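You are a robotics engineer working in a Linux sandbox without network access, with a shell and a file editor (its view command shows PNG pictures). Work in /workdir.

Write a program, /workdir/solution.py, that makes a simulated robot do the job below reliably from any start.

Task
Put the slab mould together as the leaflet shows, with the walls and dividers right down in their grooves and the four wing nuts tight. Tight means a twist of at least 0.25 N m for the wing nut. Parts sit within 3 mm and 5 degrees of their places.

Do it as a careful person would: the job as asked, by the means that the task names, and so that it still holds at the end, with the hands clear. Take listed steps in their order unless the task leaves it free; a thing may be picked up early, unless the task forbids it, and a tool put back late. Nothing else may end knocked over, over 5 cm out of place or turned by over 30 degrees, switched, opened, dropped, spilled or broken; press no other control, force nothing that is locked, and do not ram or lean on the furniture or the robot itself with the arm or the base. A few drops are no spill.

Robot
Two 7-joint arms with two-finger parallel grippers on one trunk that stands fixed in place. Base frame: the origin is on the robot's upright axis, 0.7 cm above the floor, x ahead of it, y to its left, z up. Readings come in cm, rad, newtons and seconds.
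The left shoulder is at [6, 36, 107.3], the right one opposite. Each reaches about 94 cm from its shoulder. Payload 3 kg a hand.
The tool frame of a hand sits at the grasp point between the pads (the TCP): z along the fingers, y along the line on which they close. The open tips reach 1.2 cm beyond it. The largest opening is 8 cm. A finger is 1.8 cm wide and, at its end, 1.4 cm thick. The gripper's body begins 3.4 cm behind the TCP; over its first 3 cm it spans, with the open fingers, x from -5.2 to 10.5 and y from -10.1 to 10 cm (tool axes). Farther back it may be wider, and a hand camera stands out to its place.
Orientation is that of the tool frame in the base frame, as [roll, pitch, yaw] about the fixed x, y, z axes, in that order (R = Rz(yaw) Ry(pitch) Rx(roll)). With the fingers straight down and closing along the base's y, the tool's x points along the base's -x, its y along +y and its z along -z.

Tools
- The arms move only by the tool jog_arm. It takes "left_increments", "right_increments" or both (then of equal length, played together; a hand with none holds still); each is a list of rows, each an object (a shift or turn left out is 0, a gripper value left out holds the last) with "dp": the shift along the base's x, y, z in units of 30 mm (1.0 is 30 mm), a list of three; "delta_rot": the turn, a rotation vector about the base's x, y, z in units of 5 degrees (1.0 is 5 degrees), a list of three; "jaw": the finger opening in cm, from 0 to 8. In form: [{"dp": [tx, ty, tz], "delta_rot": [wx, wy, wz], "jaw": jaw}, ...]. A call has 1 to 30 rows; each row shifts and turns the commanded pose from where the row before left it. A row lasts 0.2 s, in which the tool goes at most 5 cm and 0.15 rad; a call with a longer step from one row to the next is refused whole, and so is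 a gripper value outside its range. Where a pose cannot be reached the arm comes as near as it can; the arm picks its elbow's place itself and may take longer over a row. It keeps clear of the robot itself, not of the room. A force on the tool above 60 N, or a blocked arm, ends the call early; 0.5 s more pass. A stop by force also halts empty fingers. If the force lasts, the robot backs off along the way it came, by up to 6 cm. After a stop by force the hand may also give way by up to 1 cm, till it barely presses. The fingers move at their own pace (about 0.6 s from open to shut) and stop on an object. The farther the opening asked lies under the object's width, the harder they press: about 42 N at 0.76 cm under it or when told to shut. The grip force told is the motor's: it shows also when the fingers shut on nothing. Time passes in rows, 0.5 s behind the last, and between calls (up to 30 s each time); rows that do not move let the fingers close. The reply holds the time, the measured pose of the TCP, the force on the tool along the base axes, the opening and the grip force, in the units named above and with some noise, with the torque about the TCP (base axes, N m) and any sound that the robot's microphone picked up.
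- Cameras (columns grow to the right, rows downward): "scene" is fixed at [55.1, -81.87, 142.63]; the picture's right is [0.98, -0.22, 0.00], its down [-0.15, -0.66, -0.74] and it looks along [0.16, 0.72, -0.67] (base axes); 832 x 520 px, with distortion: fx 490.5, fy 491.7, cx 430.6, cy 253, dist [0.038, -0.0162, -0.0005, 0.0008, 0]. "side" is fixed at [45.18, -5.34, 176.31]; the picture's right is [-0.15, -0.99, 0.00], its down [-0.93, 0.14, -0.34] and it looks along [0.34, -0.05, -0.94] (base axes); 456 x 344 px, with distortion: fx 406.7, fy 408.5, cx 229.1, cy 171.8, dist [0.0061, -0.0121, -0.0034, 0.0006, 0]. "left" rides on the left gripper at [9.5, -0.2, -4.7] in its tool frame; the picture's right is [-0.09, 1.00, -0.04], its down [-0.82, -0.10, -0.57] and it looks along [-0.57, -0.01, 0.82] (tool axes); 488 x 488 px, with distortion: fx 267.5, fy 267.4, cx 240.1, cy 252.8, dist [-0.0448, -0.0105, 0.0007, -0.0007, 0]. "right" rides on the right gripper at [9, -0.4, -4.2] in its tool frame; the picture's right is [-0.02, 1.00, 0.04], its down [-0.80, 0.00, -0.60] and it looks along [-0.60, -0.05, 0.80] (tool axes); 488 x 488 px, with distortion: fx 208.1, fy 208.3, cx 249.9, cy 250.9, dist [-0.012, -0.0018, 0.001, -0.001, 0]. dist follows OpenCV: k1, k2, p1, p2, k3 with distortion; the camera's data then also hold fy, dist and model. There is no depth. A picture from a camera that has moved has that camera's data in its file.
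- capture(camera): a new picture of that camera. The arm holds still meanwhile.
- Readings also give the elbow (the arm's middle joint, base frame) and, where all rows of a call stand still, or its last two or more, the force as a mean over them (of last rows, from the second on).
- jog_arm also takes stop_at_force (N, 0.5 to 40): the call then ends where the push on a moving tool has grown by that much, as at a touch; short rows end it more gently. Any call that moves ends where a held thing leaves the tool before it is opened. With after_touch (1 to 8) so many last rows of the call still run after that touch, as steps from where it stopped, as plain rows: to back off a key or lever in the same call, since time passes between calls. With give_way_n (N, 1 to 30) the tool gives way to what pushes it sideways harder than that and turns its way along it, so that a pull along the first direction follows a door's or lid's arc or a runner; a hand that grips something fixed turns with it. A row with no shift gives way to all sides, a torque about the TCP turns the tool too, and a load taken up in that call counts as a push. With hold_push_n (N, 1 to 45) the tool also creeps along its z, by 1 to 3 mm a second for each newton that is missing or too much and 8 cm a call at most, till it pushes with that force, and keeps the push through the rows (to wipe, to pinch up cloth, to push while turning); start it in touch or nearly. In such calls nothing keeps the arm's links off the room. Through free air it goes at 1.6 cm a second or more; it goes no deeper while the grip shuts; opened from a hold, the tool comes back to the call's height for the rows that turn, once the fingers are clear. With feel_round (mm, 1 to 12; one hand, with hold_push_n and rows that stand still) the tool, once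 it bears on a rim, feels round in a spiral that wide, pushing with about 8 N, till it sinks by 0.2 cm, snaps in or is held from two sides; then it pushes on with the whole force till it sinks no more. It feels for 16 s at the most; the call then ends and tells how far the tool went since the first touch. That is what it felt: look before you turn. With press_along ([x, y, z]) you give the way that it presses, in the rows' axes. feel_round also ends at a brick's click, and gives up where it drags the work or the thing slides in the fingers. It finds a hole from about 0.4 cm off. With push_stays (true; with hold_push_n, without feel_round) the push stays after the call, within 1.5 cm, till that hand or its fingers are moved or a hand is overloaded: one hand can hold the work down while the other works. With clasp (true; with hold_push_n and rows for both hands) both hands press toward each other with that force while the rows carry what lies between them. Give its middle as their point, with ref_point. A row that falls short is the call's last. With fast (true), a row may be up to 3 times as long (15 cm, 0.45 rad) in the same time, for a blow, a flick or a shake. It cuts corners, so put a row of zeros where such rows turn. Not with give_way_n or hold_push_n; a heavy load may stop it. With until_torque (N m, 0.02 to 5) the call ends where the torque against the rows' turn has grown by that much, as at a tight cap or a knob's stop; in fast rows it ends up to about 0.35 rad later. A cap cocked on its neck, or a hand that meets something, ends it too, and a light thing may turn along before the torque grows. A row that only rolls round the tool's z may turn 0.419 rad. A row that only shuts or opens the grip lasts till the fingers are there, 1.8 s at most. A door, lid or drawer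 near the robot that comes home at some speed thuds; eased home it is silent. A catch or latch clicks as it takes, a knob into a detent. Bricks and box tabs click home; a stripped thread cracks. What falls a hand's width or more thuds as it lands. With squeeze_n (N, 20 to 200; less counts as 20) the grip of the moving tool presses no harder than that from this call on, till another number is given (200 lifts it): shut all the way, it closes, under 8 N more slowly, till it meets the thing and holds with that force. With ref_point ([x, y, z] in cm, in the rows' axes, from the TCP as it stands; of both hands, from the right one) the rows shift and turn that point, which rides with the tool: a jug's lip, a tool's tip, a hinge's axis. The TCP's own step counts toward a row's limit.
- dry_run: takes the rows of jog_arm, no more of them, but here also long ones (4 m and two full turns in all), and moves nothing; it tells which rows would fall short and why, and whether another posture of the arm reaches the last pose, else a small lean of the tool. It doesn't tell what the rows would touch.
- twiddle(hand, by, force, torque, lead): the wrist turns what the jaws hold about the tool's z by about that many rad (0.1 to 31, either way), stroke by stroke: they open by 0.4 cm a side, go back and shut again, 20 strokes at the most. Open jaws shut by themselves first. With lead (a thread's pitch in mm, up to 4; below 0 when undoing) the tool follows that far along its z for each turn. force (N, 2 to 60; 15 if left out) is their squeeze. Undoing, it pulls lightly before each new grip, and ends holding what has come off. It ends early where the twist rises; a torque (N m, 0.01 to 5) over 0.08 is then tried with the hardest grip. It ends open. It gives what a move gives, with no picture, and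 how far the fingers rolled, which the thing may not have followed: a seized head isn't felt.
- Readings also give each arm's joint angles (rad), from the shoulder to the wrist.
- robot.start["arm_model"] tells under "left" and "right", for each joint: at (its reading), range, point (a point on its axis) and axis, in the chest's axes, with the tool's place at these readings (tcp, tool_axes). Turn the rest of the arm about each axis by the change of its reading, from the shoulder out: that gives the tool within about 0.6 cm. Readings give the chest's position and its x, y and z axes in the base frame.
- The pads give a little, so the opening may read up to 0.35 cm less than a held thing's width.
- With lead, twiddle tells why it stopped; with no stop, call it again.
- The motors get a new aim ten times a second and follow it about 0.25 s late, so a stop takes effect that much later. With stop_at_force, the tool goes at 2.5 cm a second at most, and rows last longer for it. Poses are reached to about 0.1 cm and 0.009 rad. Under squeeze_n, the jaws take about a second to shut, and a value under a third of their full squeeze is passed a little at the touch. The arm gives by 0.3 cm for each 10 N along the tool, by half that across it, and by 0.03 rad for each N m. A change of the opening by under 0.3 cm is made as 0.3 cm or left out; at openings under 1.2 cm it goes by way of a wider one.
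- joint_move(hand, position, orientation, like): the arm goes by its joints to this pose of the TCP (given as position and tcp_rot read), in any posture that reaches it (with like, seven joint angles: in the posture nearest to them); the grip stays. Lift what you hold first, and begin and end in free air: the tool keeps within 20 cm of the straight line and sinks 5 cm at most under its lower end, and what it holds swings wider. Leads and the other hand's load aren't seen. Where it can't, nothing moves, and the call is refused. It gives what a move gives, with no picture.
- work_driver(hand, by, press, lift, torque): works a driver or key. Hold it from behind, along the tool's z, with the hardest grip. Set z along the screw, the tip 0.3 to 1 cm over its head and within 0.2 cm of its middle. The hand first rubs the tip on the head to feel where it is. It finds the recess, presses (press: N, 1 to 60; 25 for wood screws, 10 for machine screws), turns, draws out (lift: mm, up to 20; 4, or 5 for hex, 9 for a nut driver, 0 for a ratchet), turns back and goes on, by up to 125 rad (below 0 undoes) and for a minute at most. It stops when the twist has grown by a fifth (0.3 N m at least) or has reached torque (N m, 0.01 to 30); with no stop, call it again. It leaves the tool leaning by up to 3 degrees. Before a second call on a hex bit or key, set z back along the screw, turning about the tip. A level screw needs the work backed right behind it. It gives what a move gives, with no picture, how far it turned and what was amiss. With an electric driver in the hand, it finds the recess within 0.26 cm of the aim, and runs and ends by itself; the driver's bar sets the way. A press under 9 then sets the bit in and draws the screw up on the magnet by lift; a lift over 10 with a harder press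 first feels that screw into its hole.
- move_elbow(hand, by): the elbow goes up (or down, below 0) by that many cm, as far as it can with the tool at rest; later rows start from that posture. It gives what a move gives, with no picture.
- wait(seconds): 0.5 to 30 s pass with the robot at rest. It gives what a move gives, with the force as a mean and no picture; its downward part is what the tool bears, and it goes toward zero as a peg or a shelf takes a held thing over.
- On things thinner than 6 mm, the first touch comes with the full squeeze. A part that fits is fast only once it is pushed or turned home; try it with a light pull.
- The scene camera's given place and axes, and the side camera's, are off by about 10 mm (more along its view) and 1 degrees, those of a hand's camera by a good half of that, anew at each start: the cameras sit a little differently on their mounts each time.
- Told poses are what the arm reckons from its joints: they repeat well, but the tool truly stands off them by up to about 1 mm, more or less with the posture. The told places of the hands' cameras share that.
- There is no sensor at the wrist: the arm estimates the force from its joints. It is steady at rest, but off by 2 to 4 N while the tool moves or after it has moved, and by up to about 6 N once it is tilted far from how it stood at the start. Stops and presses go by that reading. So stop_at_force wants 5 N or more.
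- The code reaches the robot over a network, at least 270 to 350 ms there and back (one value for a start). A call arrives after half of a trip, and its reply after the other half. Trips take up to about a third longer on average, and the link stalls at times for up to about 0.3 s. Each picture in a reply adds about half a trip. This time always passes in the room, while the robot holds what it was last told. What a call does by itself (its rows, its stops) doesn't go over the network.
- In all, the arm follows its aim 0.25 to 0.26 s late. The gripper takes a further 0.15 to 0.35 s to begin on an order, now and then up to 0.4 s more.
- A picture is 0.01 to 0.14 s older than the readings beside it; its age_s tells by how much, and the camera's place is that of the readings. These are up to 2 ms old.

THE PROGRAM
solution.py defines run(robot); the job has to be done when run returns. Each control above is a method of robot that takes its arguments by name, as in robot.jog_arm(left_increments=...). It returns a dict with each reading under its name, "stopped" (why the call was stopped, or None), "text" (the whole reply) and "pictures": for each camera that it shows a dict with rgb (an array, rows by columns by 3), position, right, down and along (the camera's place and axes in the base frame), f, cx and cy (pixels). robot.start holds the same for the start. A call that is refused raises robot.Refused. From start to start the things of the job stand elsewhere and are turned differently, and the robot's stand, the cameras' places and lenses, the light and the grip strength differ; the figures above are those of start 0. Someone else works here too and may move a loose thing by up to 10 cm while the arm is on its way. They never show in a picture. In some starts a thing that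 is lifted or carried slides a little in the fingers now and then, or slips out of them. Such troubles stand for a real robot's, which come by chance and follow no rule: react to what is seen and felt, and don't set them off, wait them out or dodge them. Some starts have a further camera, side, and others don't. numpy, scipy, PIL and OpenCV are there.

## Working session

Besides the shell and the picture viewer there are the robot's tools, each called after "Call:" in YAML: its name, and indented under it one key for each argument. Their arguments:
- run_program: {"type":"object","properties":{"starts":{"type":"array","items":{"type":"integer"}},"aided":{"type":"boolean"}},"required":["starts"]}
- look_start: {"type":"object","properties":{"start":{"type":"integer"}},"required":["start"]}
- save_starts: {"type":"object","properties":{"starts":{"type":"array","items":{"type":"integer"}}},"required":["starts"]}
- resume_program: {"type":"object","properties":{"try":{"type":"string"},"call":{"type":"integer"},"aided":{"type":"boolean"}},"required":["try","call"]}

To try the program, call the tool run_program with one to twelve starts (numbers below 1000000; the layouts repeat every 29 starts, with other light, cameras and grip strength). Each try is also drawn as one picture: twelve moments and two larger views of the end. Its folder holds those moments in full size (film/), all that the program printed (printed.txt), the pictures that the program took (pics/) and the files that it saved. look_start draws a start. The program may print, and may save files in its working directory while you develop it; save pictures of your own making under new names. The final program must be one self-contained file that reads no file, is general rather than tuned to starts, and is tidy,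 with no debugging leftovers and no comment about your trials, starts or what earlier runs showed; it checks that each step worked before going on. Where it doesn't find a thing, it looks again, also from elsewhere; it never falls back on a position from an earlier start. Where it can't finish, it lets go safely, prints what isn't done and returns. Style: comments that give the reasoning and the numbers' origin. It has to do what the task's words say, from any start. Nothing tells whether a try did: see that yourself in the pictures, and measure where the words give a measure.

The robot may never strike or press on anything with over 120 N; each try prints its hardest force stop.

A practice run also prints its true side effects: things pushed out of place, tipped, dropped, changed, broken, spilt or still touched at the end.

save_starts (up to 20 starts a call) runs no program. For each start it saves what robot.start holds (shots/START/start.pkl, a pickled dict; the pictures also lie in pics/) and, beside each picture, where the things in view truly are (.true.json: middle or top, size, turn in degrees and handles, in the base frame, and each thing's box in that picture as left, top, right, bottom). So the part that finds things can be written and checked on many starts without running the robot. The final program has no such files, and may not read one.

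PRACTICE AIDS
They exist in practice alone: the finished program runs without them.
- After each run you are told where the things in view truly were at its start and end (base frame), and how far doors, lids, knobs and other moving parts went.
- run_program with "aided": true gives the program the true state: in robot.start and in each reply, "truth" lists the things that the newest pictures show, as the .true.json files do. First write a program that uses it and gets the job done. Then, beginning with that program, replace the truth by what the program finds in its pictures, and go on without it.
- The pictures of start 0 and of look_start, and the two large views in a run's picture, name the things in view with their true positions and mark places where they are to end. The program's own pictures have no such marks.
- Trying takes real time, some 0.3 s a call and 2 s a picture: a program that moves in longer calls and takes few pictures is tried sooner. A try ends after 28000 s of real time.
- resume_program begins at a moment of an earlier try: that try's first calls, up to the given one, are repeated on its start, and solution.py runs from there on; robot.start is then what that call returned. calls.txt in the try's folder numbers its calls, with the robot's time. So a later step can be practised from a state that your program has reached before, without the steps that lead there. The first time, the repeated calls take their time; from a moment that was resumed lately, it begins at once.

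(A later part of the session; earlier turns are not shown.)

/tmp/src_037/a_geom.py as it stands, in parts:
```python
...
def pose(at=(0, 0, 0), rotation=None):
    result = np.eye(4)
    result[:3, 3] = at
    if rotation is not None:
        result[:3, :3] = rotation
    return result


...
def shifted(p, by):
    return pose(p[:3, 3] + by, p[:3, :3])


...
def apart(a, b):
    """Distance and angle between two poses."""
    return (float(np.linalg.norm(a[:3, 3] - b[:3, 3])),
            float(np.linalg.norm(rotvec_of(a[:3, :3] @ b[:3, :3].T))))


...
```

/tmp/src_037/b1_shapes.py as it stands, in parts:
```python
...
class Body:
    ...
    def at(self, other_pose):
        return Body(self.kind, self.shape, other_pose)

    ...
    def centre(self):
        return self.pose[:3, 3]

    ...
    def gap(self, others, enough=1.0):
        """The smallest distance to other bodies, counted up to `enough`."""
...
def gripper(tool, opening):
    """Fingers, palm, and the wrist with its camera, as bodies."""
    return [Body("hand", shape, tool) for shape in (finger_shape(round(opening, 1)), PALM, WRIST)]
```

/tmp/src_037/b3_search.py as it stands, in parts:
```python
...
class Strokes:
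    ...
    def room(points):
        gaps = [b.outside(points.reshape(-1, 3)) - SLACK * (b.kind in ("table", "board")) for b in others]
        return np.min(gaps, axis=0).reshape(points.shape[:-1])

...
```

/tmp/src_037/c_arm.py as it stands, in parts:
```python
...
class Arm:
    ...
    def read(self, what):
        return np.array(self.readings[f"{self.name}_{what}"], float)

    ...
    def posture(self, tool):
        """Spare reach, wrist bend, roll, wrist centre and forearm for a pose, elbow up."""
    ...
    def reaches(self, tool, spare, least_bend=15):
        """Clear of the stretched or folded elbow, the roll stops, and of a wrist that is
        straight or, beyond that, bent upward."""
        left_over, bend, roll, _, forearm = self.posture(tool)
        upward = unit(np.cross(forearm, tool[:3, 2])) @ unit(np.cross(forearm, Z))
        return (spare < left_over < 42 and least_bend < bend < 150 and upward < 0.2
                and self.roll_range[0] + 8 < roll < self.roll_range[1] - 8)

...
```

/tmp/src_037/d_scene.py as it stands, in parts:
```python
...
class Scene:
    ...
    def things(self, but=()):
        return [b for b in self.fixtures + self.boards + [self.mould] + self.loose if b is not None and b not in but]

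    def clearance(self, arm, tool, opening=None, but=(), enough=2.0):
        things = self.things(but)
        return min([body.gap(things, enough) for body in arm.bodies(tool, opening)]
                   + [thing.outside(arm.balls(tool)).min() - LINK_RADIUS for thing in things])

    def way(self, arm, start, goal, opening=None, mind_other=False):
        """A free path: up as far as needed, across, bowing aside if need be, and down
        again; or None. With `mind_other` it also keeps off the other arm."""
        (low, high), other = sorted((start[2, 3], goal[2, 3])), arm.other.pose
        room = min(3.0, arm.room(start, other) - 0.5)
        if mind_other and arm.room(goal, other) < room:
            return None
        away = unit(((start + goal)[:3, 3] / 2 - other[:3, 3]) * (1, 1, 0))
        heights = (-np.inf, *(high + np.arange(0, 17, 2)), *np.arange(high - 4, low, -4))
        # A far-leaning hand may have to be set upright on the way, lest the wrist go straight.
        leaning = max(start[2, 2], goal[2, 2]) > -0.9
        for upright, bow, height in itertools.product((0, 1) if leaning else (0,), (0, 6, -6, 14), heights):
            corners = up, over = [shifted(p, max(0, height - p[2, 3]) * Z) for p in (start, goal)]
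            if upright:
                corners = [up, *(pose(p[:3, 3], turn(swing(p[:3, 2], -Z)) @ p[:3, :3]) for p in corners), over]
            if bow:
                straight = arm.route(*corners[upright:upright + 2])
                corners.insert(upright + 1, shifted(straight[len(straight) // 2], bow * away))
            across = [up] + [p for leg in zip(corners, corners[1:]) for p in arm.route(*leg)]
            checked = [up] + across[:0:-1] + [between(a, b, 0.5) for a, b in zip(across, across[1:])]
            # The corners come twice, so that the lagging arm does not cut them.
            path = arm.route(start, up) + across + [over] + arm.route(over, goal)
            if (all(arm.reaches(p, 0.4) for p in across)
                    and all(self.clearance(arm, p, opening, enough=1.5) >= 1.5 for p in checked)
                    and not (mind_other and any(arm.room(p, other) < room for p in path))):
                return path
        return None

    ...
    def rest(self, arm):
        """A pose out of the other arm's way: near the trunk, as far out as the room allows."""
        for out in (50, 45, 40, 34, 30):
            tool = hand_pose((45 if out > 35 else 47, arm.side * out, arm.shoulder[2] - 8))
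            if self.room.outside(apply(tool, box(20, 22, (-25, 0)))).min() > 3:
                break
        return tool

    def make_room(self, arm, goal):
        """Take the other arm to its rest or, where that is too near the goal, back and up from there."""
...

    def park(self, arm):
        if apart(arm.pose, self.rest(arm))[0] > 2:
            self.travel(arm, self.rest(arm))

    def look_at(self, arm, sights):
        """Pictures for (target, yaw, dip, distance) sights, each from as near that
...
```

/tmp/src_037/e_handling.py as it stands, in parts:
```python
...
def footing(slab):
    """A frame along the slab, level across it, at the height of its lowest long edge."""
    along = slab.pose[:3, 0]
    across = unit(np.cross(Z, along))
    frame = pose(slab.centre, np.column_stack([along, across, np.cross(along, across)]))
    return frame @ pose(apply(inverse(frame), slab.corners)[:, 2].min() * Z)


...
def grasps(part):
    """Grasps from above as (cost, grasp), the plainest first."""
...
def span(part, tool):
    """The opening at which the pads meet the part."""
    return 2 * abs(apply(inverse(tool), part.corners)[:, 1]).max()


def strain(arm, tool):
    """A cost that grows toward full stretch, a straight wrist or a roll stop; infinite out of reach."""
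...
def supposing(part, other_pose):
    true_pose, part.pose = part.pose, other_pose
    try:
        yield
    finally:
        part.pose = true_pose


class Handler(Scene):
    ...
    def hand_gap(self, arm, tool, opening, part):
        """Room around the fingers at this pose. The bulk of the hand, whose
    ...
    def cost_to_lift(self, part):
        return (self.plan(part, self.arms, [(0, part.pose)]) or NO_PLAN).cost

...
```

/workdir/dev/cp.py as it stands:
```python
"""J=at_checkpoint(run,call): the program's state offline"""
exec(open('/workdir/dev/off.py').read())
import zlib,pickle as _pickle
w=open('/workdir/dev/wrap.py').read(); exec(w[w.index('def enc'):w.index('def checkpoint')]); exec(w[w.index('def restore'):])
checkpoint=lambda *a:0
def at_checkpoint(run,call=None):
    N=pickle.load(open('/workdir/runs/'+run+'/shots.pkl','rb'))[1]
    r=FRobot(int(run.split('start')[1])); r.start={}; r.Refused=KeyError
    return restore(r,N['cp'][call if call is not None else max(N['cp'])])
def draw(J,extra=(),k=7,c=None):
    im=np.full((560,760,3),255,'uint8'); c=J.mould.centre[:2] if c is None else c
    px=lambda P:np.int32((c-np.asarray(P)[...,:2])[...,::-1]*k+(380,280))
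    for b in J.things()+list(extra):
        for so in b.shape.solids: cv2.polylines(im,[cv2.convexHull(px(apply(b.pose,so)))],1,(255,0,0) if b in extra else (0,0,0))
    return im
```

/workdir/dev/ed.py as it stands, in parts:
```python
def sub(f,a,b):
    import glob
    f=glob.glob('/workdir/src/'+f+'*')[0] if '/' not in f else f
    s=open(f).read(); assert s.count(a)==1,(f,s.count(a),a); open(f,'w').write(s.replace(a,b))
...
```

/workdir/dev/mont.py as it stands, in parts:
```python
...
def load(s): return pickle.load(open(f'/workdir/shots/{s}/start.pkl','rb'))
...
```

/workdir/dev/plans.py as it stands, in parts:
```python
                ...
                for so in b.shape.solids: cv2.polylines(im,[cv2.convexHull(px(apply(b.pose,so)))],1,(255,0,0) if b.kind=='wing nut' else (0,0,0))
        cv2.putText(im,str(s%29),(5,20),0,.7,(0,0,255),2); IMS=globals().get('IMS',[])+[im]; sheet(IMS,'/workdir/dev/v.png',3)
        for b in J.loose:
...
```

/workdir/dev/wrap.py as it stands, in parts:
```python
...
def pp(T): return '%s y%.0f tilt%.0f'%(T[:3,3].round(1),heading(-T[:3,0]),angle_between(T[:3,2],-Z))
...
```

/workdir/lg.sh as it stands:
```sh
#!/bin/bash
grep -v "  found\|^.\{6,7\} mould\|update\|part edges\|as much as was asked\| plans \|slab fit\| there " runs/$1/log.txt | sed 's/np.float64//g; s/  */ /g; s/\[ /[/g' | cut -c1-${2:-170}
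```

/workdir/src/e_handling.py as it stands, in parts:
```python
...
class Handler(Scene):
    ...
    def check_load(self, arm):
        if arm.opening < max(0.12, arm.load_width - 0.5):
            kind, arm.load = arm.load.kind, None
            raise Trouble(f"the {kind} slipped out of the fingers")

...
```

```bash
cd /workdir && sed -n 247,403p src/f_job.py
```

```text
        seat = self.mould.pose @ slot
        # Its grooves and slots are hidden there, so only its outline is compared.
        error = abs(abs(apply(inverse(seat), part.corners)) - abs(part.shape.corners)).max()
        if error > 0.8 or (error > sure and not self.pressed_down(part, seat)):
            return False
        self.loose.remove(part)
        self.add_to_mould(part.kind, slot)
        return True

    def handiest(self, point, along):
        """The arm and pose that best bring the fingertips to a point, closing across a line."""
        options = [(arm, hand_pose(point + (tip_depth(lean) - 0.2) * Z, heading(along) + yaw, lean), abs(lean))
                   for arm in self.arms for yaw in (0, 180) for lean in (0, -20, 20)]
        return min(options, key=lambda o: strain(*o[:2]) + 0.1 * o[2] + 0.01 * sum(apart(o[0].pose, o[1])))[:2]

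    def pressed_down(self, part, seat):
        """Press on both ends of a part with the shut fingers; tells if they are there, and down."""
        heights = []
        for x in np.array((-1, 1)) * min(part.shape.high[0] - 2.5, 8):   # clear of walls and studs
            arm, tool = self.handiest(apply(seat, (x, 0, part.shape.high[2])), seat[:3, 0])
            self.travel(arm, shifted(tool, 4 * Z), 0)
            arm.settle(shifted(tool, 4 * Z))
            arm.lower(3)
            arm.lower(1.8, 0.12, 12)
            heights.append(arm.pose[2, 3] - tool[2, 3])
            arm.lift(4)
        log('  FELT',part.kind,np.array(heights)) #D
        return -0.55 < min(heights) and max(heights) < 0.22

    def press_home(self, arm, home, seat):
        """Push an entered part down, easing it past whatever stops it on the way
        (the dividers' slots meet at half depth). Returns whether it got right down."""
        for sweep, push in ((0.12, 8), (0.2, 8), (0.28, 12), (0.2, 20)):
            arm.slide(shifted(home, (arm.aim[2, 3] - home[2, 3]) * seat[:3, 2]), stop_at_force=20)
            arm.lower(arm.aim[2, 3] - home[2, 3] + 0.7, 0.3, push + 4, seat[:3, 2])
            log('  pressed',arm.pose[2,3]-home[2,3],arm.read('ft_force')) #D
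            if arm.pose[2, 3] - home[2, 3] < 0.2:
                return True
            arm.wiggle(arm.aim, seat, sweep, 0, hold_push_n=push)
            arm.aim = arm.pose
            log('  eased',arm.pose[2,3]-home[2,3],arm.read('ft_force')) #D
        return arm.pose[2, 3] - home[2, 3] < 0.2

    def pinch(self, top, along):
        """Shut the fingers on the place where a wall's upper edge belongs, which sets it upright."""
        arm, tool = self.handiest(top - 2 * Z, along)
        self.travel(arm, shifted(tool, 5 * Z), 4.5)
        arm.settle(shifted(tool, 5 * Z))
        if arm.lower(5) < 0.3:
            arm.grip(0.0)
            log('  pinched',arm.opening,arm.read('ft_force')) #D
            arm.grip(2.5)
        arm.lift(5)

    def check_long_walls(self):
        """Their grooves are so shallow that a knock can leave them leaning by 12 degrees,
        or throw them out. Returns whether they stand upright, and if not, sees to it."""
        arm, walls = self.nearest_arm(self.mould.centre), [b for b in self.placed if b.kind == "long wall"]
        along = wrapped(2 * heading(self.mould.pose[:3, 0]), about=-90 * arm.side) / 2
        views = self.look_at(arm, [(self.mould.centre + 3 * Z, along + way, dip, 25) for way, dip in ((0, 60), (40, 85), (-40, 85))])
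        self.locate_mould(views)
        for wall in walls:
            self.take_from_mould(wall)
            seat, top = self.mould.pose @ wall.pose, wall.shape.high * Z
            found, share = max((fit_slab(wall.at(seat @ pose(-top, turn(lean * X)) @ pose(top)), views, self.things(), lean != 0)
                                for lean in (0, -10, 10)), key=lambda fit: fit.share)
            error = apply(inverse(seat) @ found.pose, top) - top
            log('  WALL',error,share,len(views)) #D
            wall = self.add_to_mould(wall.kind, wall.pose)
            if share < CREDIBLE or abs(error).max() > 1.6:
                if not self.pressed_down(wall, seat):
                    self.take_from_mould(wall)
                    return False
            elif abs(error[1]) > 0.25:
                self.pinch(apply(seat, top), seat[:3, 0])
                return False
        return True

    def slab_step(self, kind):
        """Put in one more wall, divider or bar, or take it a step toward that."""
        turns = [pose()] if "wall" in kind else [pose(), HALF_TURN]
        slots = [slot @ half for slot in self.slots(kind) for half in turns]
        parts = self.loose_parts(kind)
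        goals = [(0, self.mould.pose @ slot) for slot in slots]

        def plans():
            """Each part's best plan for each place, costed with what that leaves to its twin."""
            table = {(part, k): self.plan(part, self.arms, goals[k:k + len(turns)]) for part in self.loose
                     if part.kind == kind and not lies_flat(part) for k in range(0, len(slots), len(turns))}
            log('plans',[(k,p and round(p.cost,1)) for (_,k),p in table.items()]) #D
            return [plan._replace(cost=plan.cost + 0.7 * min([twin.cost if twin else 30 for (other, j), twin in table.items()
                                                              if other is not part and j != k], default=0))
                    for (part, k), plan in table.items() if plan]

        def cost_alone(part, limit=np.inf):
            cost = self.cost_to_lift(part) if lies_flat(part) else (self.plan(part, self.arms, goals) or NO_PLAN).cost
            return cost if cost < limit else np.inf

        # Where neither part has a plan they take turns, since either may be in the other's way.
        plan = min(plans(), key=lambda p: p.cost, default=None)
        part = plan.part if plan else parts[0]
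        self.loose.sort(key=lambda b: b is part)
        self.inspect(plan.arm if plan else self.nearest_arm(part.centre), part)
        if part not in self.loose or any(self.accept(part, slot, sure=0) for slot in slots):
            return
        slabs = [b for b in self.loose if b is not part and b.kind != "wing nut"]
        if lies_flat(part) or (kind != "clamp bar" and part.gap(slabs + [self.mould], 4) < 3):
            now = cost_alone(part)
            if now > 12 and self.shove(part, lambda: cost_alone(part, now - 2)):
                return
        if self.shove_free(part):
            return
        if lies_flat(part):
            first, plan = self.plan_hand_over(part, goals + self.way_stations(part))
            self.hand_over(first, plan)
        else:
            plan = min((p for p in plans() if p.part is part), key=lambda p: p.cost, default=None)
            plan = plan or self.plan(part, self.arms, self.way_stations(part))
            if plan is None:
                self.move_aside([part])
                return
            self.pick(plan)
        for slot, (_, goal) in zip(slots, goals):
            if goal is plan.goal:
                self.insert(plan.arm, slot)
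                return
        self.set_down(plan.arm, plan.goal)

    def way_stations(self, part):
        """Goals for a part that no one grip brings to its place. The mould's floor, or for a bar
        the walls' tops, is level and in both hands' reach. A divider would not stand there."""
        height, yaws = (WALL_TOP, (90, 270)) if part.kind == "clamp bar" else (0, (0, 180, 20, 200, -20, 160))
        goals = [self.mould.pose @ pose((x, 0, height * part.shape.scale + part.shape.size[2] / 2), turn(yaw * Z))
                 for x in (0, -1.5, 1.5) for yaw in yaws if "divider" not in part.kind]
        return [(20 + 0.1 * rank, goal) for rank, goal in enumerate(goals)
                if part.at(shifted(goal, 0.6 * Z)).gap(self.things(but=[part])) > 0.5]

    def loose_parts(self, kind):
        if kind in self.missing():
            self.search_table()
        parts = [b for b in self.loose if b.kind == kind]
        if not parts:
            raise Trouble(f"no {kind} is to be seen")
        return parts

    # ---- Wing nuts

    def wound_up(self, arm, at):
        """The hand over a point, rolled so that a half turn ends as far past mid-roll."""
        return hand_pose(at, heading(at - arm.shoulder) + arm.roll_range.mean() + 90)

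    def circle(self, arm, at):
        """Locate the mould from three sides while hovering at a point, and end wound up.
        Seen in the very posture of the job, the arm's own errors cancel."""
        self.travel(arm, self.wound_up(arm, at) @ HALF_TURN)
        views = [arm.look()]
        for _ in range(2):
```

```bash
cd /workdir && ./lg.sh 037_start280 220 | sed -n 193,200p; cat > /tmp/a.py <<'EOF'
exec(open('/workdir/dev/cp.py').read())
J=at_checkpoint('037_start280')
L,R=J.arms
for a in J.arms:
    print(a.name,pp(a.pose),a.posture(a.pose)[:3],a.reaches(a.pose,.4),J.clearance(a,a.pose),a.room(a.pose,a.other.pose),a.load and a.load.kind, 'rest',pp(J.rest(a)),a.read('joint angles'))
print(L.room(J.rest(L),R.pose))
print(J.way(L,L.pose,J.rest(L),None,False) is not None,J.way(L,L.pose,J.rest(L),None,True) is not None)
EOF
python3 /tmp/a.py
```

```text
1091.2 pick right wing nut [58.8 18.7 76.3] y131 tilt0 off [0. 0. 0.4] open 2.83 cost 1.71
1091.2 elbow left 1.59 0.38 1
1115.8 left 0.04 grip 1.29 span 1.43 dz -0.04 [-1.6 0.7 -2. ]
1115.8 TROUBLE no free way for the left hand
1115.8 CHECKPOINT 466 ('wing nut',) cpu 142
1115.8 TROUBLE no free way for the left hand
1115.8 CHECKPOINT 466 ('wing nut',) cpu 142
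1115.8 TROUBLE no free way for the left hand
left [ 41.   34.  104.3] y-0 tilt0 (np.float64(40.32220048242861), np.float64(70.427673323119), np.float64(3.154691917476228)) True 2.0 6.0 None rest [47.  34.  99.3] y-0 tilt0 [-0.155 -0.606  0.208  2.714  0.136  1.026 -0.059]
right [58.8 18.7 76.3] y131 tilt0 (np.float64(3.928520796910263), np.float64(63.93823462855775), np.float64(84.96613174627136)) True 0.3044353476417163 6.0 wing nut rest [ 45.  -50.   99.3] y-0 tilt0 [ 0.89   1.108 -0.131  1.131  0.148  0.911 -1.546]
2.662623078109606
True False
```

```bash
cd /workdir && cat dev/ed.py && cat > /tmp/e.py <<'EOF'
exec(open('dev/ed.py').read())
sub('d_','''    def park(self, arm):
        if apart(arm.pose, self.rest(arm))[0] > 2:
''','''    def park(self, arm):
        if arm.other.load:   # that arm can't give way
            self.make_room(arm.other, arm.other.pose)
        elif apart(arm.pose, self.rest(arm))[0] > 2:
''')
sub('d_','''        # A far-leaning hand may''','''        excused = 0 if arm.reaches(start, 0.4) else 2   # an arm that stands at a limit may move off it
        # A far-leaning hand may''')
sub('d_','''all(arm.reaches(p, 0.4) for p in across)''','''all(arm.reaches(p, 0.4) for p in across[excused:])''')
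EOF
grep -c "that arm can't give way" src/d_scene.py || python3 /tmp/e.py; diff -r src /tmp/src_037; ./lg.sh 037_start278 200 | grep -n "" | tail -75 | head -50
```

```text
def sub(f,a,b):
    import glob
    f=glob.glob('/workdir/src/'+f+'*')[0] if '/' not in f else f
    s=open(f).read(); assert s.count(a)==1,(f,s.count(a),a); open(f,'w').write(s.replace(a,b))
def cut(f,a,b,new):
    """replace from a up to (not including) b"""
    import glob
    f=glob.glob('/workdir/src/'+f+'*')[0] if '/' not in f else f
    s=open(f).read(); assert s.count(a)==1,(f,s.count(a),a); i=s.index(a); j=s.index(b,i+1) if b else len(s); open(f,'w').write(s[:i]+new+s[j:])
0
diff -r src/d_scene.py /tmp/src_037/d_scene.py
51d50
<         excused = 0 if arm.reaches(start, 0.4) else 2   # an arm that stands at a limit may move off it
65c64
<             if (all(arm.reaches(p, 0.4) for p in across[excused:])
---
>             if (all(arm.reaches(p, 0.4) for p in across)
135,137c134
<         if arm.other.load:   # that arm can't give way
<             self.make_room(arm.other, arm.other.pose)
<         elif apart(arm.pose, self.rest(arm))[0] > 2:
---
>         if apart(arm.pose, self.rest(arm))[0] > 2:
144: 913.1 WALL [0.01 0. -0.03] 0.94 3
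145: 913.1 WALL [0.01 -0.13 -0.14] 0.91 3
146: 928.0 board [-0.01 0.01] 0.10 [0.53, 0.47, 0.42] [75.81 -32.71]
147: 928.0 shove blue divider 0 []
148: 928.0 shove blue divider 0 []
149: 928.0 shove blue divider 0 []
150: 928.0 TROUBLE found no way to stand the blue divider up
151: 928.0 CHECKPOINT 365 ('blue divider',) cpu 148
152: 947.9 WALL [0.01 0. -0.03] 0.95 3
153: 947.9 WALL [0.03 -0.12 -0.13] 0.90 3
154: 963.1 board [0.02 -0.01] 0.10 [0.53, 0.48, 0.43] [75.79 -32.73]
155: 963.1 shove blue divider 0 []
156: 963.1 shove blue divider 0 []
157: 963.1 shove blue divider 0 []
158: 963.1 TROUBLE found no way to stand the blue divider up
159: 963.1 CHECKPOINT 377 ('blue divider',) cpu 158
160: 982.8 WALL [0.01 0.01 -0.01] 0.94 3
161: 982.8 WALL [0.02 -0.11 -0.09] 0.90 3
162: 997.8 board [-0.01 0.01] 0.00 [0.54, 0.49, 0.44] [75.8 -32.72]
163: 997.8 shove blue divider 0 []
164: 997.8 shove blue divider 0 []
165: 997.8 shove blue divider 0 []
166: 997.8 TROUBLE found no way to stand the blue divider up
167: 997.8 CHECKPOINT 389 ('blue divider',) cpu 167
168:1017.6 WALL [0. 0.01 -0.02] 0.93 3
169:1017.6 WALL [0.03 -0.13 -0.14] 0.92 3
170:1032.9 board [-0.01 -0.01] 0.00 [0.52, 0.47, 0.42] [75.79 -32.71]
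171:1032.9 shove blue divider 0 []
172:1032.9 shove blue divider 0 []
173:1032.9 shove blue divider 0 []
174:1032.9 TROUBLE found no way to stand the blue divider up
175:1032.9 CHECKPOINT 401 ('blue divider',) cpu 177
176:1052.7 WALL [0. 0. -0.03] 0.93 3
177:1052.7 WALL [0.02 -0.12 -0.11] 0.90 3
178:1068.1 board [-0.01 0.01] 0.00 [0.53, 0.49, 0.44] [75.8 -32.7]
179:1068.1 shove blue divider 0 []
180:1068.1 shove blue divider 0 []
181:1068.1 shove blue divider 0 []
182:1068.1 TROUBLE found no way to stand the blue divider up
183:1068.1 CHECKPOINT 413 ('blue divider',) cpu 187
184:1087.8 WALL [0.01 -0. -0.04] 0.94 3
185:1087.8 WALL [0.02 -0.12 -0.1 ] 0.88 3
186:1103.0 board [0. -0.01] 0.10 [0.52, 0.47, 0.42] [75.79 -32.7 ]
187:1103.0 shove blue divider 0 []
188:1103.0 shove blue divider 0 []
189:1103.0 shove blue divider 0 []
190:1103.0 TROUBLE found no way to stand the blue divider up
191:1103.0 Traceback (most recent call last):
192: File "solution.py", line 2623, in persist
193: step()
```

View /workdir/runs/037_start278/film.png

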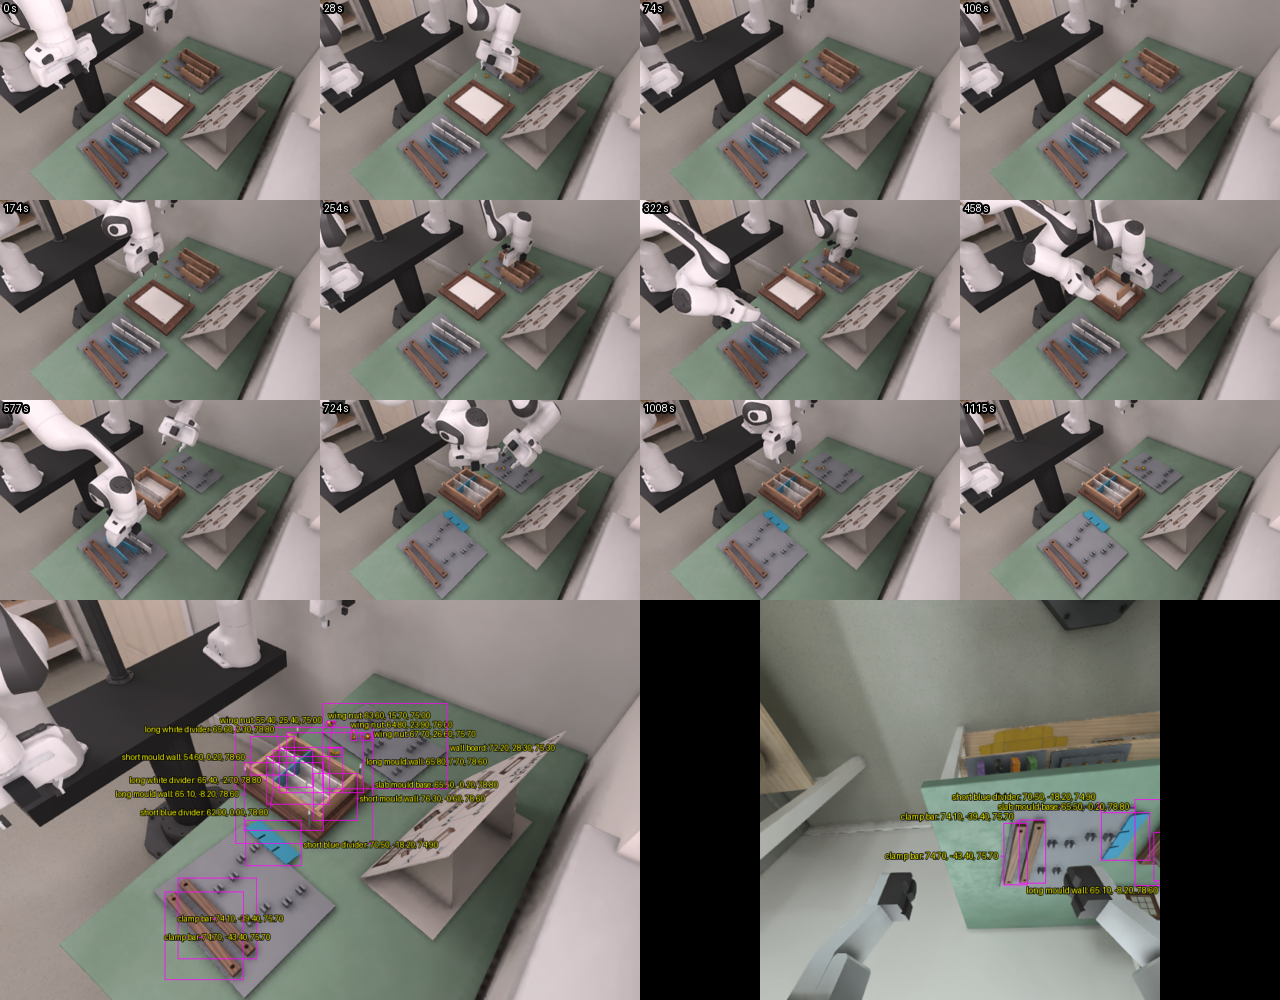

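```bash
cd /workdir && ./lg.sh 037_start278 200 | sed -n 125,144p; grep -n "slab fit\|found blue" runs/037_start278/log.txt | tail -12 | cut -c1-200; cat > /tmp/a.py <<'EOF'
exec(open('/workdir/dev/cp.py').read())
J=at_checkpoint('037_start278')
L,R=J.arms
p=[b for b in J.loose if b.kind=='blue divider'][0]
print(p.pose, J.bench.height, p.corners)
rows=[]
for cost,g in grasps(p):
    tool=p.pose@g
    for a in J.arms:
        st=strain(a,tool)
        if st<np.inf:
            f,*bulk=gripper(tool,span(p,tool)+.24); th=J.things(but=[p])
            rows.append((J.hand_gap(a,tool,span(p,tool)+.24,p),a.name,pp(tool),round(cost,1),[(t.kind,round(f.gap([t]),2),round(min(b.gap([t],1.5) for b in bulk),2)) for t in th if f.gap([t])<.3 or min(b.gap([t],1.5) for b in bulk)<.8]))
for r in sorted(rows,key=lambda r:-r[0])[:12]: print(r)
cv2.imwrite('/workdir/dev/v.png',draw(J,[],k=12,c=p.centre[:2]))
foot=footing(p)
for move in [w*d*X for w in (-1,1) for d in (3.5,6,9,12)]+[d*Y for d in (-4,-2,2,4)]:
    push=foot[:3,:3]@move*(1,1,0); moved=p.at(shifted(p.pose,push))
    with supposing(p,moved.pose): c=J.cost_to_lift(p)
    print(push,c,[(b.kind,round(moved.gap([b]),2),round(p.gap([b],2),2)) for b in J.things(but=[p]) if moved.gap([b])<.05])
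EOF
python3 /tmp/a.py; sed -n '/^def gripper/,/^def /p' src/b1_shapes.py
```

```text
 724.1 WALL [0.02 -0.1 -0.15] 0.88 3
 768.3 elbow left 1.67 0.27 1
 818.3 board [0.05 -0.06] 0.00 [0.66, 0.61, 0.56] [72.12 28.25]
 818.3 board [-0.1 -0.01] 0.30 [0.57, 0.52, 0.47] [75.76 -32.74]
 818.3 fit blue divider 0.71
 858.0 board [-0.04 0.01] 0.20 [0.51, 0.46, 0.41] [75.77 -32.7 ]
 858.0 shove blue divider 0 []
 858.0 shove blue divider 0 []
 858.0 shove blue divider 0 []
 858.0 TROUBLE found no way to stand the blue divider up
 858.0 CHECKPOINT 341 ('blue divider',) cpu 129
 878.2 WALL [0.01 0. -0.03] 0.94 3
 878.2 WALL [-0. -0.14 -0.18] 0.92 3
 893.2 board [0.02 0.03] 0.00 [0.54, 0.49, 0.44] [75.8 -32.72]
 893.2 shove blue divider 0 []
 893.2 shove blue divider 0 []
 893.2 shove blue divider 0 []
 893.2 TROUBLE found no way to stand the blue divider up
 893.2 CHECKPOINT 353 ('blue divider',) cpu 138
 913.1 WALL [0.01 0. -0.03] 0.94 3
204: 692.7 slab fit [0.1  0.08 0.12] 0.94 0.92 [0. 0. 1.] blue divider
221: 818.3 slab fit [ 0.03 -0.09  0.08] 0.70 0.78 [0. 0. 1.] clamp bar
222: 818.3 slab fit [ 0.01 -0.1   0.12] 0.70 0.73 [0. 0. 1.] clamp bar
225: 818.3   found blue divider (array([ 70.51, -18.21,  74.98]), 174, array([ 0.  ,  0.98, -0.18]))
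228: 858.0 slab fit [-0.   -0.05  0.07] 0.82 0.83 [ 0.01  0.98 -0.2 ] blue divider
240: 893.2 slab fit [-0.01 -0.02 -0.  ] 0.87 0.87 [ 0.01  0.98 -0.2 ] blue divider
252: 928.0 slab fit [-0.01  0.    0.01] 0.83 0.83 [ 0.01  0.98 -0.2 ] blue divider
264: 963.1 slab fit [ 0.01 -0.01 -0.02] 0.85 0.85 [ 0.01  0.98 -0.2 ] blue divider
276: 997.8 slab fit [-0.01  0.01 -0.  ] 0.85 0.85 [ 0.01  0.98 -0.2 ] blue divider
288:1032.9 slab fit [-0.    0.01  0.  ] 0.86 0.86 [ 0.01  0.98 -0.2 ] blue divider
300:1068.1 slab fit [0.01 0.   0.01] 0.86 0.86 [ 0.01  0.98 -0.2 ] blue divider
312:1103.0 slab fit [-0.   -0.02 -0.  ] 0.84 0.84 [ 0.01  0.98 -0.2 ] blue divider
[[ -0.995   0.026   0.096  70.533]
 [  0.099   0.196   0.976 -18.145]
 [  0.007   0.98   -0.198  74.912]
 [  0.      0.      0.      1.   ]] 74.31702104067634 [[ 77.737 -18.9    74.673]
 [ 77.961 -16.615  74.21 ]
 [ 77.747 -18.825  75.048]
 [ 77.971 -16.54   74.585]
 [ 63.319 -17.466  74.776]
 [ 63.543 -15.182  74.313]
 [ 63.33  -17.391  75.151]
 [ 63.553 -15.107  74.688]
 [ 77.513 -21.184  75.136]
 [ 77.737 -18.9    74.673]
 [ 77.523 -21.109  75.511]
 [ 77.747 -18.825  75.048]
 [ 73.031 -20.738  75.168]
 [ 73.255 -18.454  74.705]
 [ 73.041 -20.663  75.543]
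 [ 73.265 -18.379  75.08 ]
 [ 72.556 -20.691  75.172]
 [ 72.779 -18.407  74.709]
 [ 72.566 -20.616  75.547]
 [ 72.79  -18.332  75.083]
 [ 68.053 -20.243  75.204]
 [ 68.277 -17.959  74.741]
 [ 68.063 -20.168  75.579]
 [ 68.287 -17.884  75.116]
 [ 67.578 -20.196  75.207]
 [ 67.802 -17.912  74.744]
 [ 67.588 -20.121  75.582]
 [ 67.812 -17.837  75.119]
 [ 63.096 -19.751  75.239]
 [ 63.319 -17.466  74.776]
 [ 63.106 -19.676  75.614]
 [ 63.33  -17.391  75.151]]
(np.float64(-0.9537258750838724), 'right', '[ 77.2 -18.8  75.8] y174 tilt10', np.float64(2.3), [('board', np.float64(-0.27), 1.5), ('base', 1.0, np.float64(-0.45))])
(np.float64(-0.9838462495707745), 'right', '[ 75.8 -18.7  75.9] y174 tilt20', np.float64(4.0), [('board', np.float64(-0.25), np.float64(1.31)), ('base', 1.0, np.float64(-0.48))])
(np.float64(-1.0139666240576766), 'right', '[ 77.2 -18.8  75.6] y174 tilt0', np.float64(0.3), [('board', np.float64(-0.27), 1.5), ('base', 1.0, np.float64(-0.51))])
(np.float64(-1.2248092454659876), 'right', '[ 73.2 -18.4  75.6] y174 tilt0', np.float64(0.2), [('board', np.float64(-0.24), 1.5), ('base', 1.0, np.float64(-0.72))])
(np.float64(-1.250338532297873), 'right', '[ 75.8 -18.7  75.8] y174 tilt10', np.float64(2.0), [('board', np.float64(-0.26), 1.5), ('base', 1.0, np.float64(-0.75))])
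(np.float64(-1.2850499944397953), 'right', '[ 73.2 -18.4  75.8] y174 tilt10', np.float64(2.2), [('board', np.float64(-0.23), 1.5), ('base', 1.0, np.float64(-0.79))])
(np.float64(-1.2850499944397953), 'right', '[ 74.5 -18.5  75.9] y174 tilt20', np.float64(4.0), [('board', np.float64(-0.24), 1.5), ('base', 1.0, np.float64(-0.79))])
(np.float64(-1.3452907434135994), 'right', '[ 73.2 -18.4  75.9] y174 tilt20', np.float64(4.2), [('board', np.float64(-0.23), 1.5), ('base', 1.0, np.float64(-0.85))])
(np.float64(-1.435651866874304), 'right', '[ 67.9 -17.9  75.9] y-6 tilt20', np.float64(4.2), [('board', np.float64(-0.2), 1.5), ('base', 1.0, np.float64(-0.94))])
(np.float64(-1.495892615848108), 'right', '[ 67.9 -17.9  75.8] y-6 tilt10', np.float64(2.2), [('board', np.float64(-0.2), 1.5), ('base', 1.0, np.float64(-1.0))])
(np.float64(-1.5260129903350101), 'right', '[ 66.6 -17.8  75.9] y-6 tilt20', np.float64(4.0), [('board', np.float64(-0.19), 1.5), ('base', 1.0, np.float64(-1.03))])
(np.float64(-1.5561333648219087), 'right', '[ 67.9 -17.9  75.7] y-6 tilt0', np.float64(0.2), [('board', np.float64(-0.21), 1.5), ('base', 1.0, np.float64(-1.06))])
[ 3.483 -0.346 -0.   ] inf []
[ 5.97  -0.594 -0.   ] inf []
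[ 8.956 -0.89  -0.   ] inf []
[11.941 -1.187 -0.   ] inf []
[-3.483  0.346  0.   ] inf []
[-5.97   0.594  0.   ] inf []
[-8.956  0.89   0.   ] inf []
[-11.941   1.187   0.   ] inf []
[0.396 3.98  0.   ] inf [('base', np.float64(-0.01), 2)]
[0.198 1.99  0.   ] inf []
[-0.198 -1.99   0.   ] inf [('board', np.float64(-0.16), np.float64(0.29))]
[-0.396 -3.98   0.   ] inf [('board', np.float64(-0.33), np.float64(0.29))]
def gripper(tool, opening):
    """Fingers, palm, and the wrist with its camera, as bodies."""
    return [Body("hand", shape, tool) for shape in (finger_shape(round(opening, 1)), PALM, WRIST)]
```

View /workdir/dev/v.png

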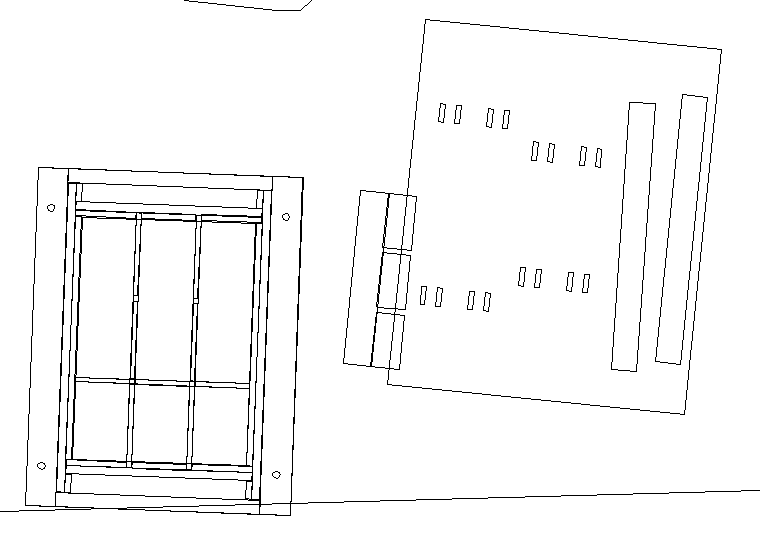

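```bash
cd /workdir && ls runs | sed 's/_start.*//' | uniq -c | tail -16 | tr '\n' ' '; echo; for r in runs/03[1-7]_* runs/02[6-9]_* runs/030_*; do [ -f $r/log.txt ] && { s=$(grep -h "TROUBLE\| shove \|handover\|DONE" $r/log.txt | sed 's/^ *[0-9.]* //; s/TROUBLE //; s/ out of the fingers//; s/handover.*/HO/; s/\(shove [a-z]* [a-z]* [0-9]*\).*/\1/' | uniq | head -8 | cut -c1-44 | tr '\n' ';'); echo "${r#runs/} $s"; }; done | cut -c1-260; cat dev/planlost.py; ls dev/cases | wc -l; grep -n "^BOARD\|^RACK\|^STUD\|^PALM\|^WRIST\|^GROOVE\|^FEET" -A0 src/b1_shapes.py; sed -n '/^PALM/,/^def gripper/p' src/b1_shapes.py
```

```text
      1 021       7 022       2 023      12 024      10 025       1 027      12 028       1 029       1 030      12 031      12 032       1 033       1 034       1 035       1 036      12 037 
031_start166 the long wall slipped;HO;the clamp bar slipped;shove clamp bar 60;the left hand did not arrive: stopped in row;the fingers met something above the wing nut;DONE;
031_start167 the long wall slipped;HO;the other hand missed the long wall;HO;the short wall slipped;the left hand did not arrive: stopped in row;shove short wall 33;HO;
031_start168 the long wall slipped;shove long wall 5;HO;the short wall slipped;the wing nut has moved;the fingers met something above the wing nut;DONE;
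031_start169 the left hand did not arrive: stopped in row;the long wall slipped;the short wall slipped;the fingers missed the short wall;the white divider slipped;HO;the clamp bar slipped;HO;
031_start170 the long wall slipped;shove long wall 52;shove long wall 0;found no way to move the long wall;HO;the short wall slipped;the white divider slipped;the blue divider slipped;
031_start171 the clamp bar has moved;the fingers met something above the wing nut;the fingers missed the wing nut;the fingers met something above the wing nut;found no way to move the wing nut;DONE;
031_start172 the long wall slipped;the short wall slipped;the blue divider slipped;HO;the clamp bar slipped;found no way to stand the clamp bar up;can't make out the long wall;the right hand did not arrive: None;
031_start173 the long wall slipped;HO;shove white divider 12;the blue divider slipped;the fingers missed the blue divider;HO;the blue divider does not go in;shove blue divider 0;
031_start174 the clamp bar slipped;the long wall slipped;the short wall slipped;HO;shove white divider 0;found no way to move the white divider;shove white divider 0;found no way to move the white divider;
031_start178 the white divider slipped;shove white divider 5;HO;shove blue divider 30;the clamp bar slipped;the left hand did not arrive: stopped in row;DONE;
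031_start181 the long wall slipped;the short wall slipped;the white divider slipped;shove white divider 2;the fingers missed the white divider;shove white divider 0;found no way to stand the white divider up;shove white divider 0;
031_start183 shove short wall 32;the short wall slipped;HO;the blue divider slipped;HO;the clamp bar slipped;the fingers met something above the wing nut;DONE;
032_start203 DONE;
032_start205 the left hand did not arrive: stopped in row;DONE;
032_start207 the left hand did not arrive: stopped in row;shove blue divider 360;the wing nut has moved;the left hand did not arrive: stopped in row;the left hand did not arrive: stopped in row;DONE;
032_start210 DONE;
032_start212 shove short wall 0;shove short wall 10;DONE;
032_start214 the fingers met something above the clamp ba;the fingers missed the wing nut;the fingers missed the nut's hub;the mould is not where it was;try: J.assemble(); log('DONE');if self.troubles>MAX_TROUBLES: raise KeyErro;
032_start217 the fingers missed the wing nut;DONE;
032_start219 DONE;
032_start224 the long wall does not go in;the fingers missed the wing nut;DONE;
032_start226 the fingers missed the wing nut;DONE;
032_start228 DONE;
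032_start230 the wing nut has moved;DONE;
033_start214 DONE;
034_start228 the fingers missed the nut's hub;try: J.assemble(); log('DONE');if self.troubles>MAX_TROUBLES: raise KeyErro;
035_start230 DONE;
036_start230 
037_start262 the left hand did not arrive: stopped in row;HO;the right hand did not arrive: stopped in ro;HO;DONE;
037_start264 the left hand did not arrive: stopped in row;the clamp bar has moved;DONE;
037_start266 the wing nut has moved;DONE;
037_start267 the left hand did not arrive: stopped in row;the left hand did not arrive: stopped in row;DONE;
037_start269 DONE;
037_start271 the left hand did not arrive: stopped in row;HO;the other hand missed the short wall;HO;the right hand did not arrive: stopped in ro;shove white divider 327;the white divider has moved;HO;
037_start273 shove short wall 273;DONE;
037_start274 shove short wall 178;the right hand did not arrive: stopped in ro;shove white divider 719;HO;the right hand did not arrive: stopped in ro;the left hand did not arrive: stopped in row;DONE;
037_start276 DONE;
037_start278 the right hand did not arrive: stopped in ro;shove blue divider 0;found no way to stand the blue divider up;shove blue divider 0;found no way to stand the blue divider up;shove blue divider 0;found no way to stand the blue divider up;shove blue di
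037_start279 the right hand did not arrive: stopped in ro;the clamp bar has moved;the left hand did not arrive: stopped in row;DONE;
037_start280 no free way for the left hand;try: J.assemble(); log('DONE');if self.troubles>MAX_TROUBLES: raise KeyErro;
027_start117 HO;
028_start146 the long wall slipped;the left hand did not arrive: stopped in row;HO;the white divider slipped;HO;the fingers met something above the clamp ba;the clamp bar slipped;found no way to move the clamp bar;
028_start147 the blue divider slipped;HO;the clamp bar slipped;the clamp bar does not go in;found no way to move the clamp bar;shove clamp bar 0;found no way to stand the clamp bar up;found no way to move the clamp bar;
028_start148 the long wall slipped;shove long wall 0;found no way to move the long wall;shove long wall 0;found no way to move the long wall;shove long wall 0;found no way to move the long wall;shove long wall 0;
028_start150 the long wall slipped;shove long wall 0;found no way to move the long wall;shove long wall 22;shove long wall 0;the fingers missed the long wall;the long wall has moved;HO;
028_start151 the short wall slipped;the short wall has moved;HO;the blue divider slipped;shove blue divider 3;the blue divider slipped;HO;the clamp bar slipped;
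028_start153 the short wall slipped;the white divider is not in its place;the white divider slipped;no white divider is to be seen;try: J.assemble(); log('DONE');
028_start155 the long wall slipped;the short wall is not in its place;the short wall slipped;the blue divider slipped;DONE;
028_start159 the long wall slipped;the blue divider slipped;the clamp bar slipped;the wing nut has moved;the fingers missed the wing nut;try: J.assemble(); log('DONE');if self.troubles>MAX_TROUBLES: raise KeyErro;
028_start160 the short wall slipped;HO;the left hand did not arrive: stopped in row;shove short wall 36;found no way to stand the short wall up;HO;the blue divider slipped;the clamp bar slipped;
028_start161 the short wall slipped;the blue divider slipped;the clamp bar slipped;the fingers met something above the wing nut;the fingers missed the wing nut;DONE;
028_start162 the short wall slipped;HO;the white divider slipped;found no way to move the white divider;shove white divider 44;found no way to move the white divider;the fingers missed the white divider;found no way to move the white divider;
028_start163 the long wall slipped;the fingers missed the long wall;the short wall slipped;HO;the right hand did not arrive: stopped in ro;shove white divider 0;HO;the white divider slipped;
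029_start155 
030_start155 
"""what slab_step would do in each recorded case of a lost slab (motions played on paper)"""
exec(open('/workdir/dev/lost.py').read().split("if __name__")[0])
def cached(i):
    c=C[i]; J=at_checkpoint(*c[:2])
    for a in J.arms: a.load=None
    L,J.mould.pose=pickle.load(open('/workdir/dev/cases/%s_%d.pkl'%c[:2],'rb')); J.loose=[Body(k,J.shapes[k],p) for k,p in L]
    J.tried=[]; J.said=[]; say=J.said.append
    J.inspect=lambda *a:0; J.search_table=lambda:0
    def pick(p): say('pick %s %.0f'%(p.arm.name[0],p.cost)); J.loose.remove(p.part); J.held=p.part
    def ho(f,s): say('handover %.0f %.0f'%(f.cost,s.cost)); J.loose.remove(f.part); J.held=f.part
    def push(part,arm,a,b): d=(b-a)[:3,3]; say('push %s'%d[:2].round(1)); part.pose=shifted(part.pose,d-.7*unit(d))
    def ins(arm,slot): say('IN'); J.add_to_mould(J.held.kind,slot)
    def sd(arm,goal): say('down'); J.loose.append(J.held.at(goal))
    def ma(parts,**k):
        if J.plan(parts[0],J.arms,[(0,parts[0].pose)]): say('aside'); J.loose.remove(parts[0]); J.add_to_mould(parts[0].kind,J.slots(parts[0].kind)[0])
        else: raise Trouble('no way to move')
    J.pick,J.hand_over,J.push,J.insert,J.set_down,J.move_aside=pick,ho,push,ins,sd,ma
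    return J
C=cases()
if __name__=='__main__' and len(sys.argv)>1:
  idx=eval(sys.argv[2]) if len(sys.argv)>2 else range(len(C))
  if len(sys.argv)<4: log=lambda *a:0
  for i in list(idx)[int(sys.argv[1])::2]:
    J=cached(i); kind=C[i][2]; t=time.time(); bad=0
    desc=[(b.centre.round().astype(int),b.pose[2,:3].round(1)) for b in J.loose if b.kind==kind][-1:]
    for _ in range(7):
        if not J.slots(kind) or bad>1: break
        try: J.slab_step(kind)
        except Trouble as e: J.said.append('TROUBLE '+str(e)[:22]); bad+=1
    print(i,C[i][0][9:],kind,*desc[0],J.said,'%.0fs'%(time.time()-t),flush=True)
53
127:GROOVE_DEPTH = 0.6
128:STUDS = [(x, y) for x in (-11.25, 11.25) for y in (-10.25, 10.25)]
129:STUD_TOP = 7.25
130:FEET = np.array([(x, y, -2.25) for x in (-13.0, 13.0) for y in (-9.75, 9.75)])
--
148:STUD_TIP = Shape([rod(0, 0, 0.6, (-0.9, -0.15), 16) + rod(0, 0, 0.42, (0,), 16)], spacing=0.06)
--
152:BOARDS = ((21, 1.2, [*itertools.product((-8, -3), (-8.5, 8.5)), *itertools.product((2.5, 7.5), (0.5, 11.5))]),
--
154:BOARD, RACK = 0.78, 2.2   # their heights
--
174:PALM = Shape([box(4.2, 20.4, (-10, -3.4)), box((-5.2, -2), 3.2, (-8.4, -4.4))])
175:WRIST = Shape([box((2, 11), 3.2, (-9, -4.6)), rod(0, 0, 11, (-28, -10), 8)], spacing=1.0)
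PALM = Shape([box(4.2, 20.4, (-10, -3.4)), box((-5.2, -2), 3.2, (-8.4, -4.4))])
WRIST = Shape([box((2, 11), 3.2, (-9, -4.6)), rod(0, 0, 11, (-28, -10), 8)], spacing=1.0)


def gripper(tool, opening):
```

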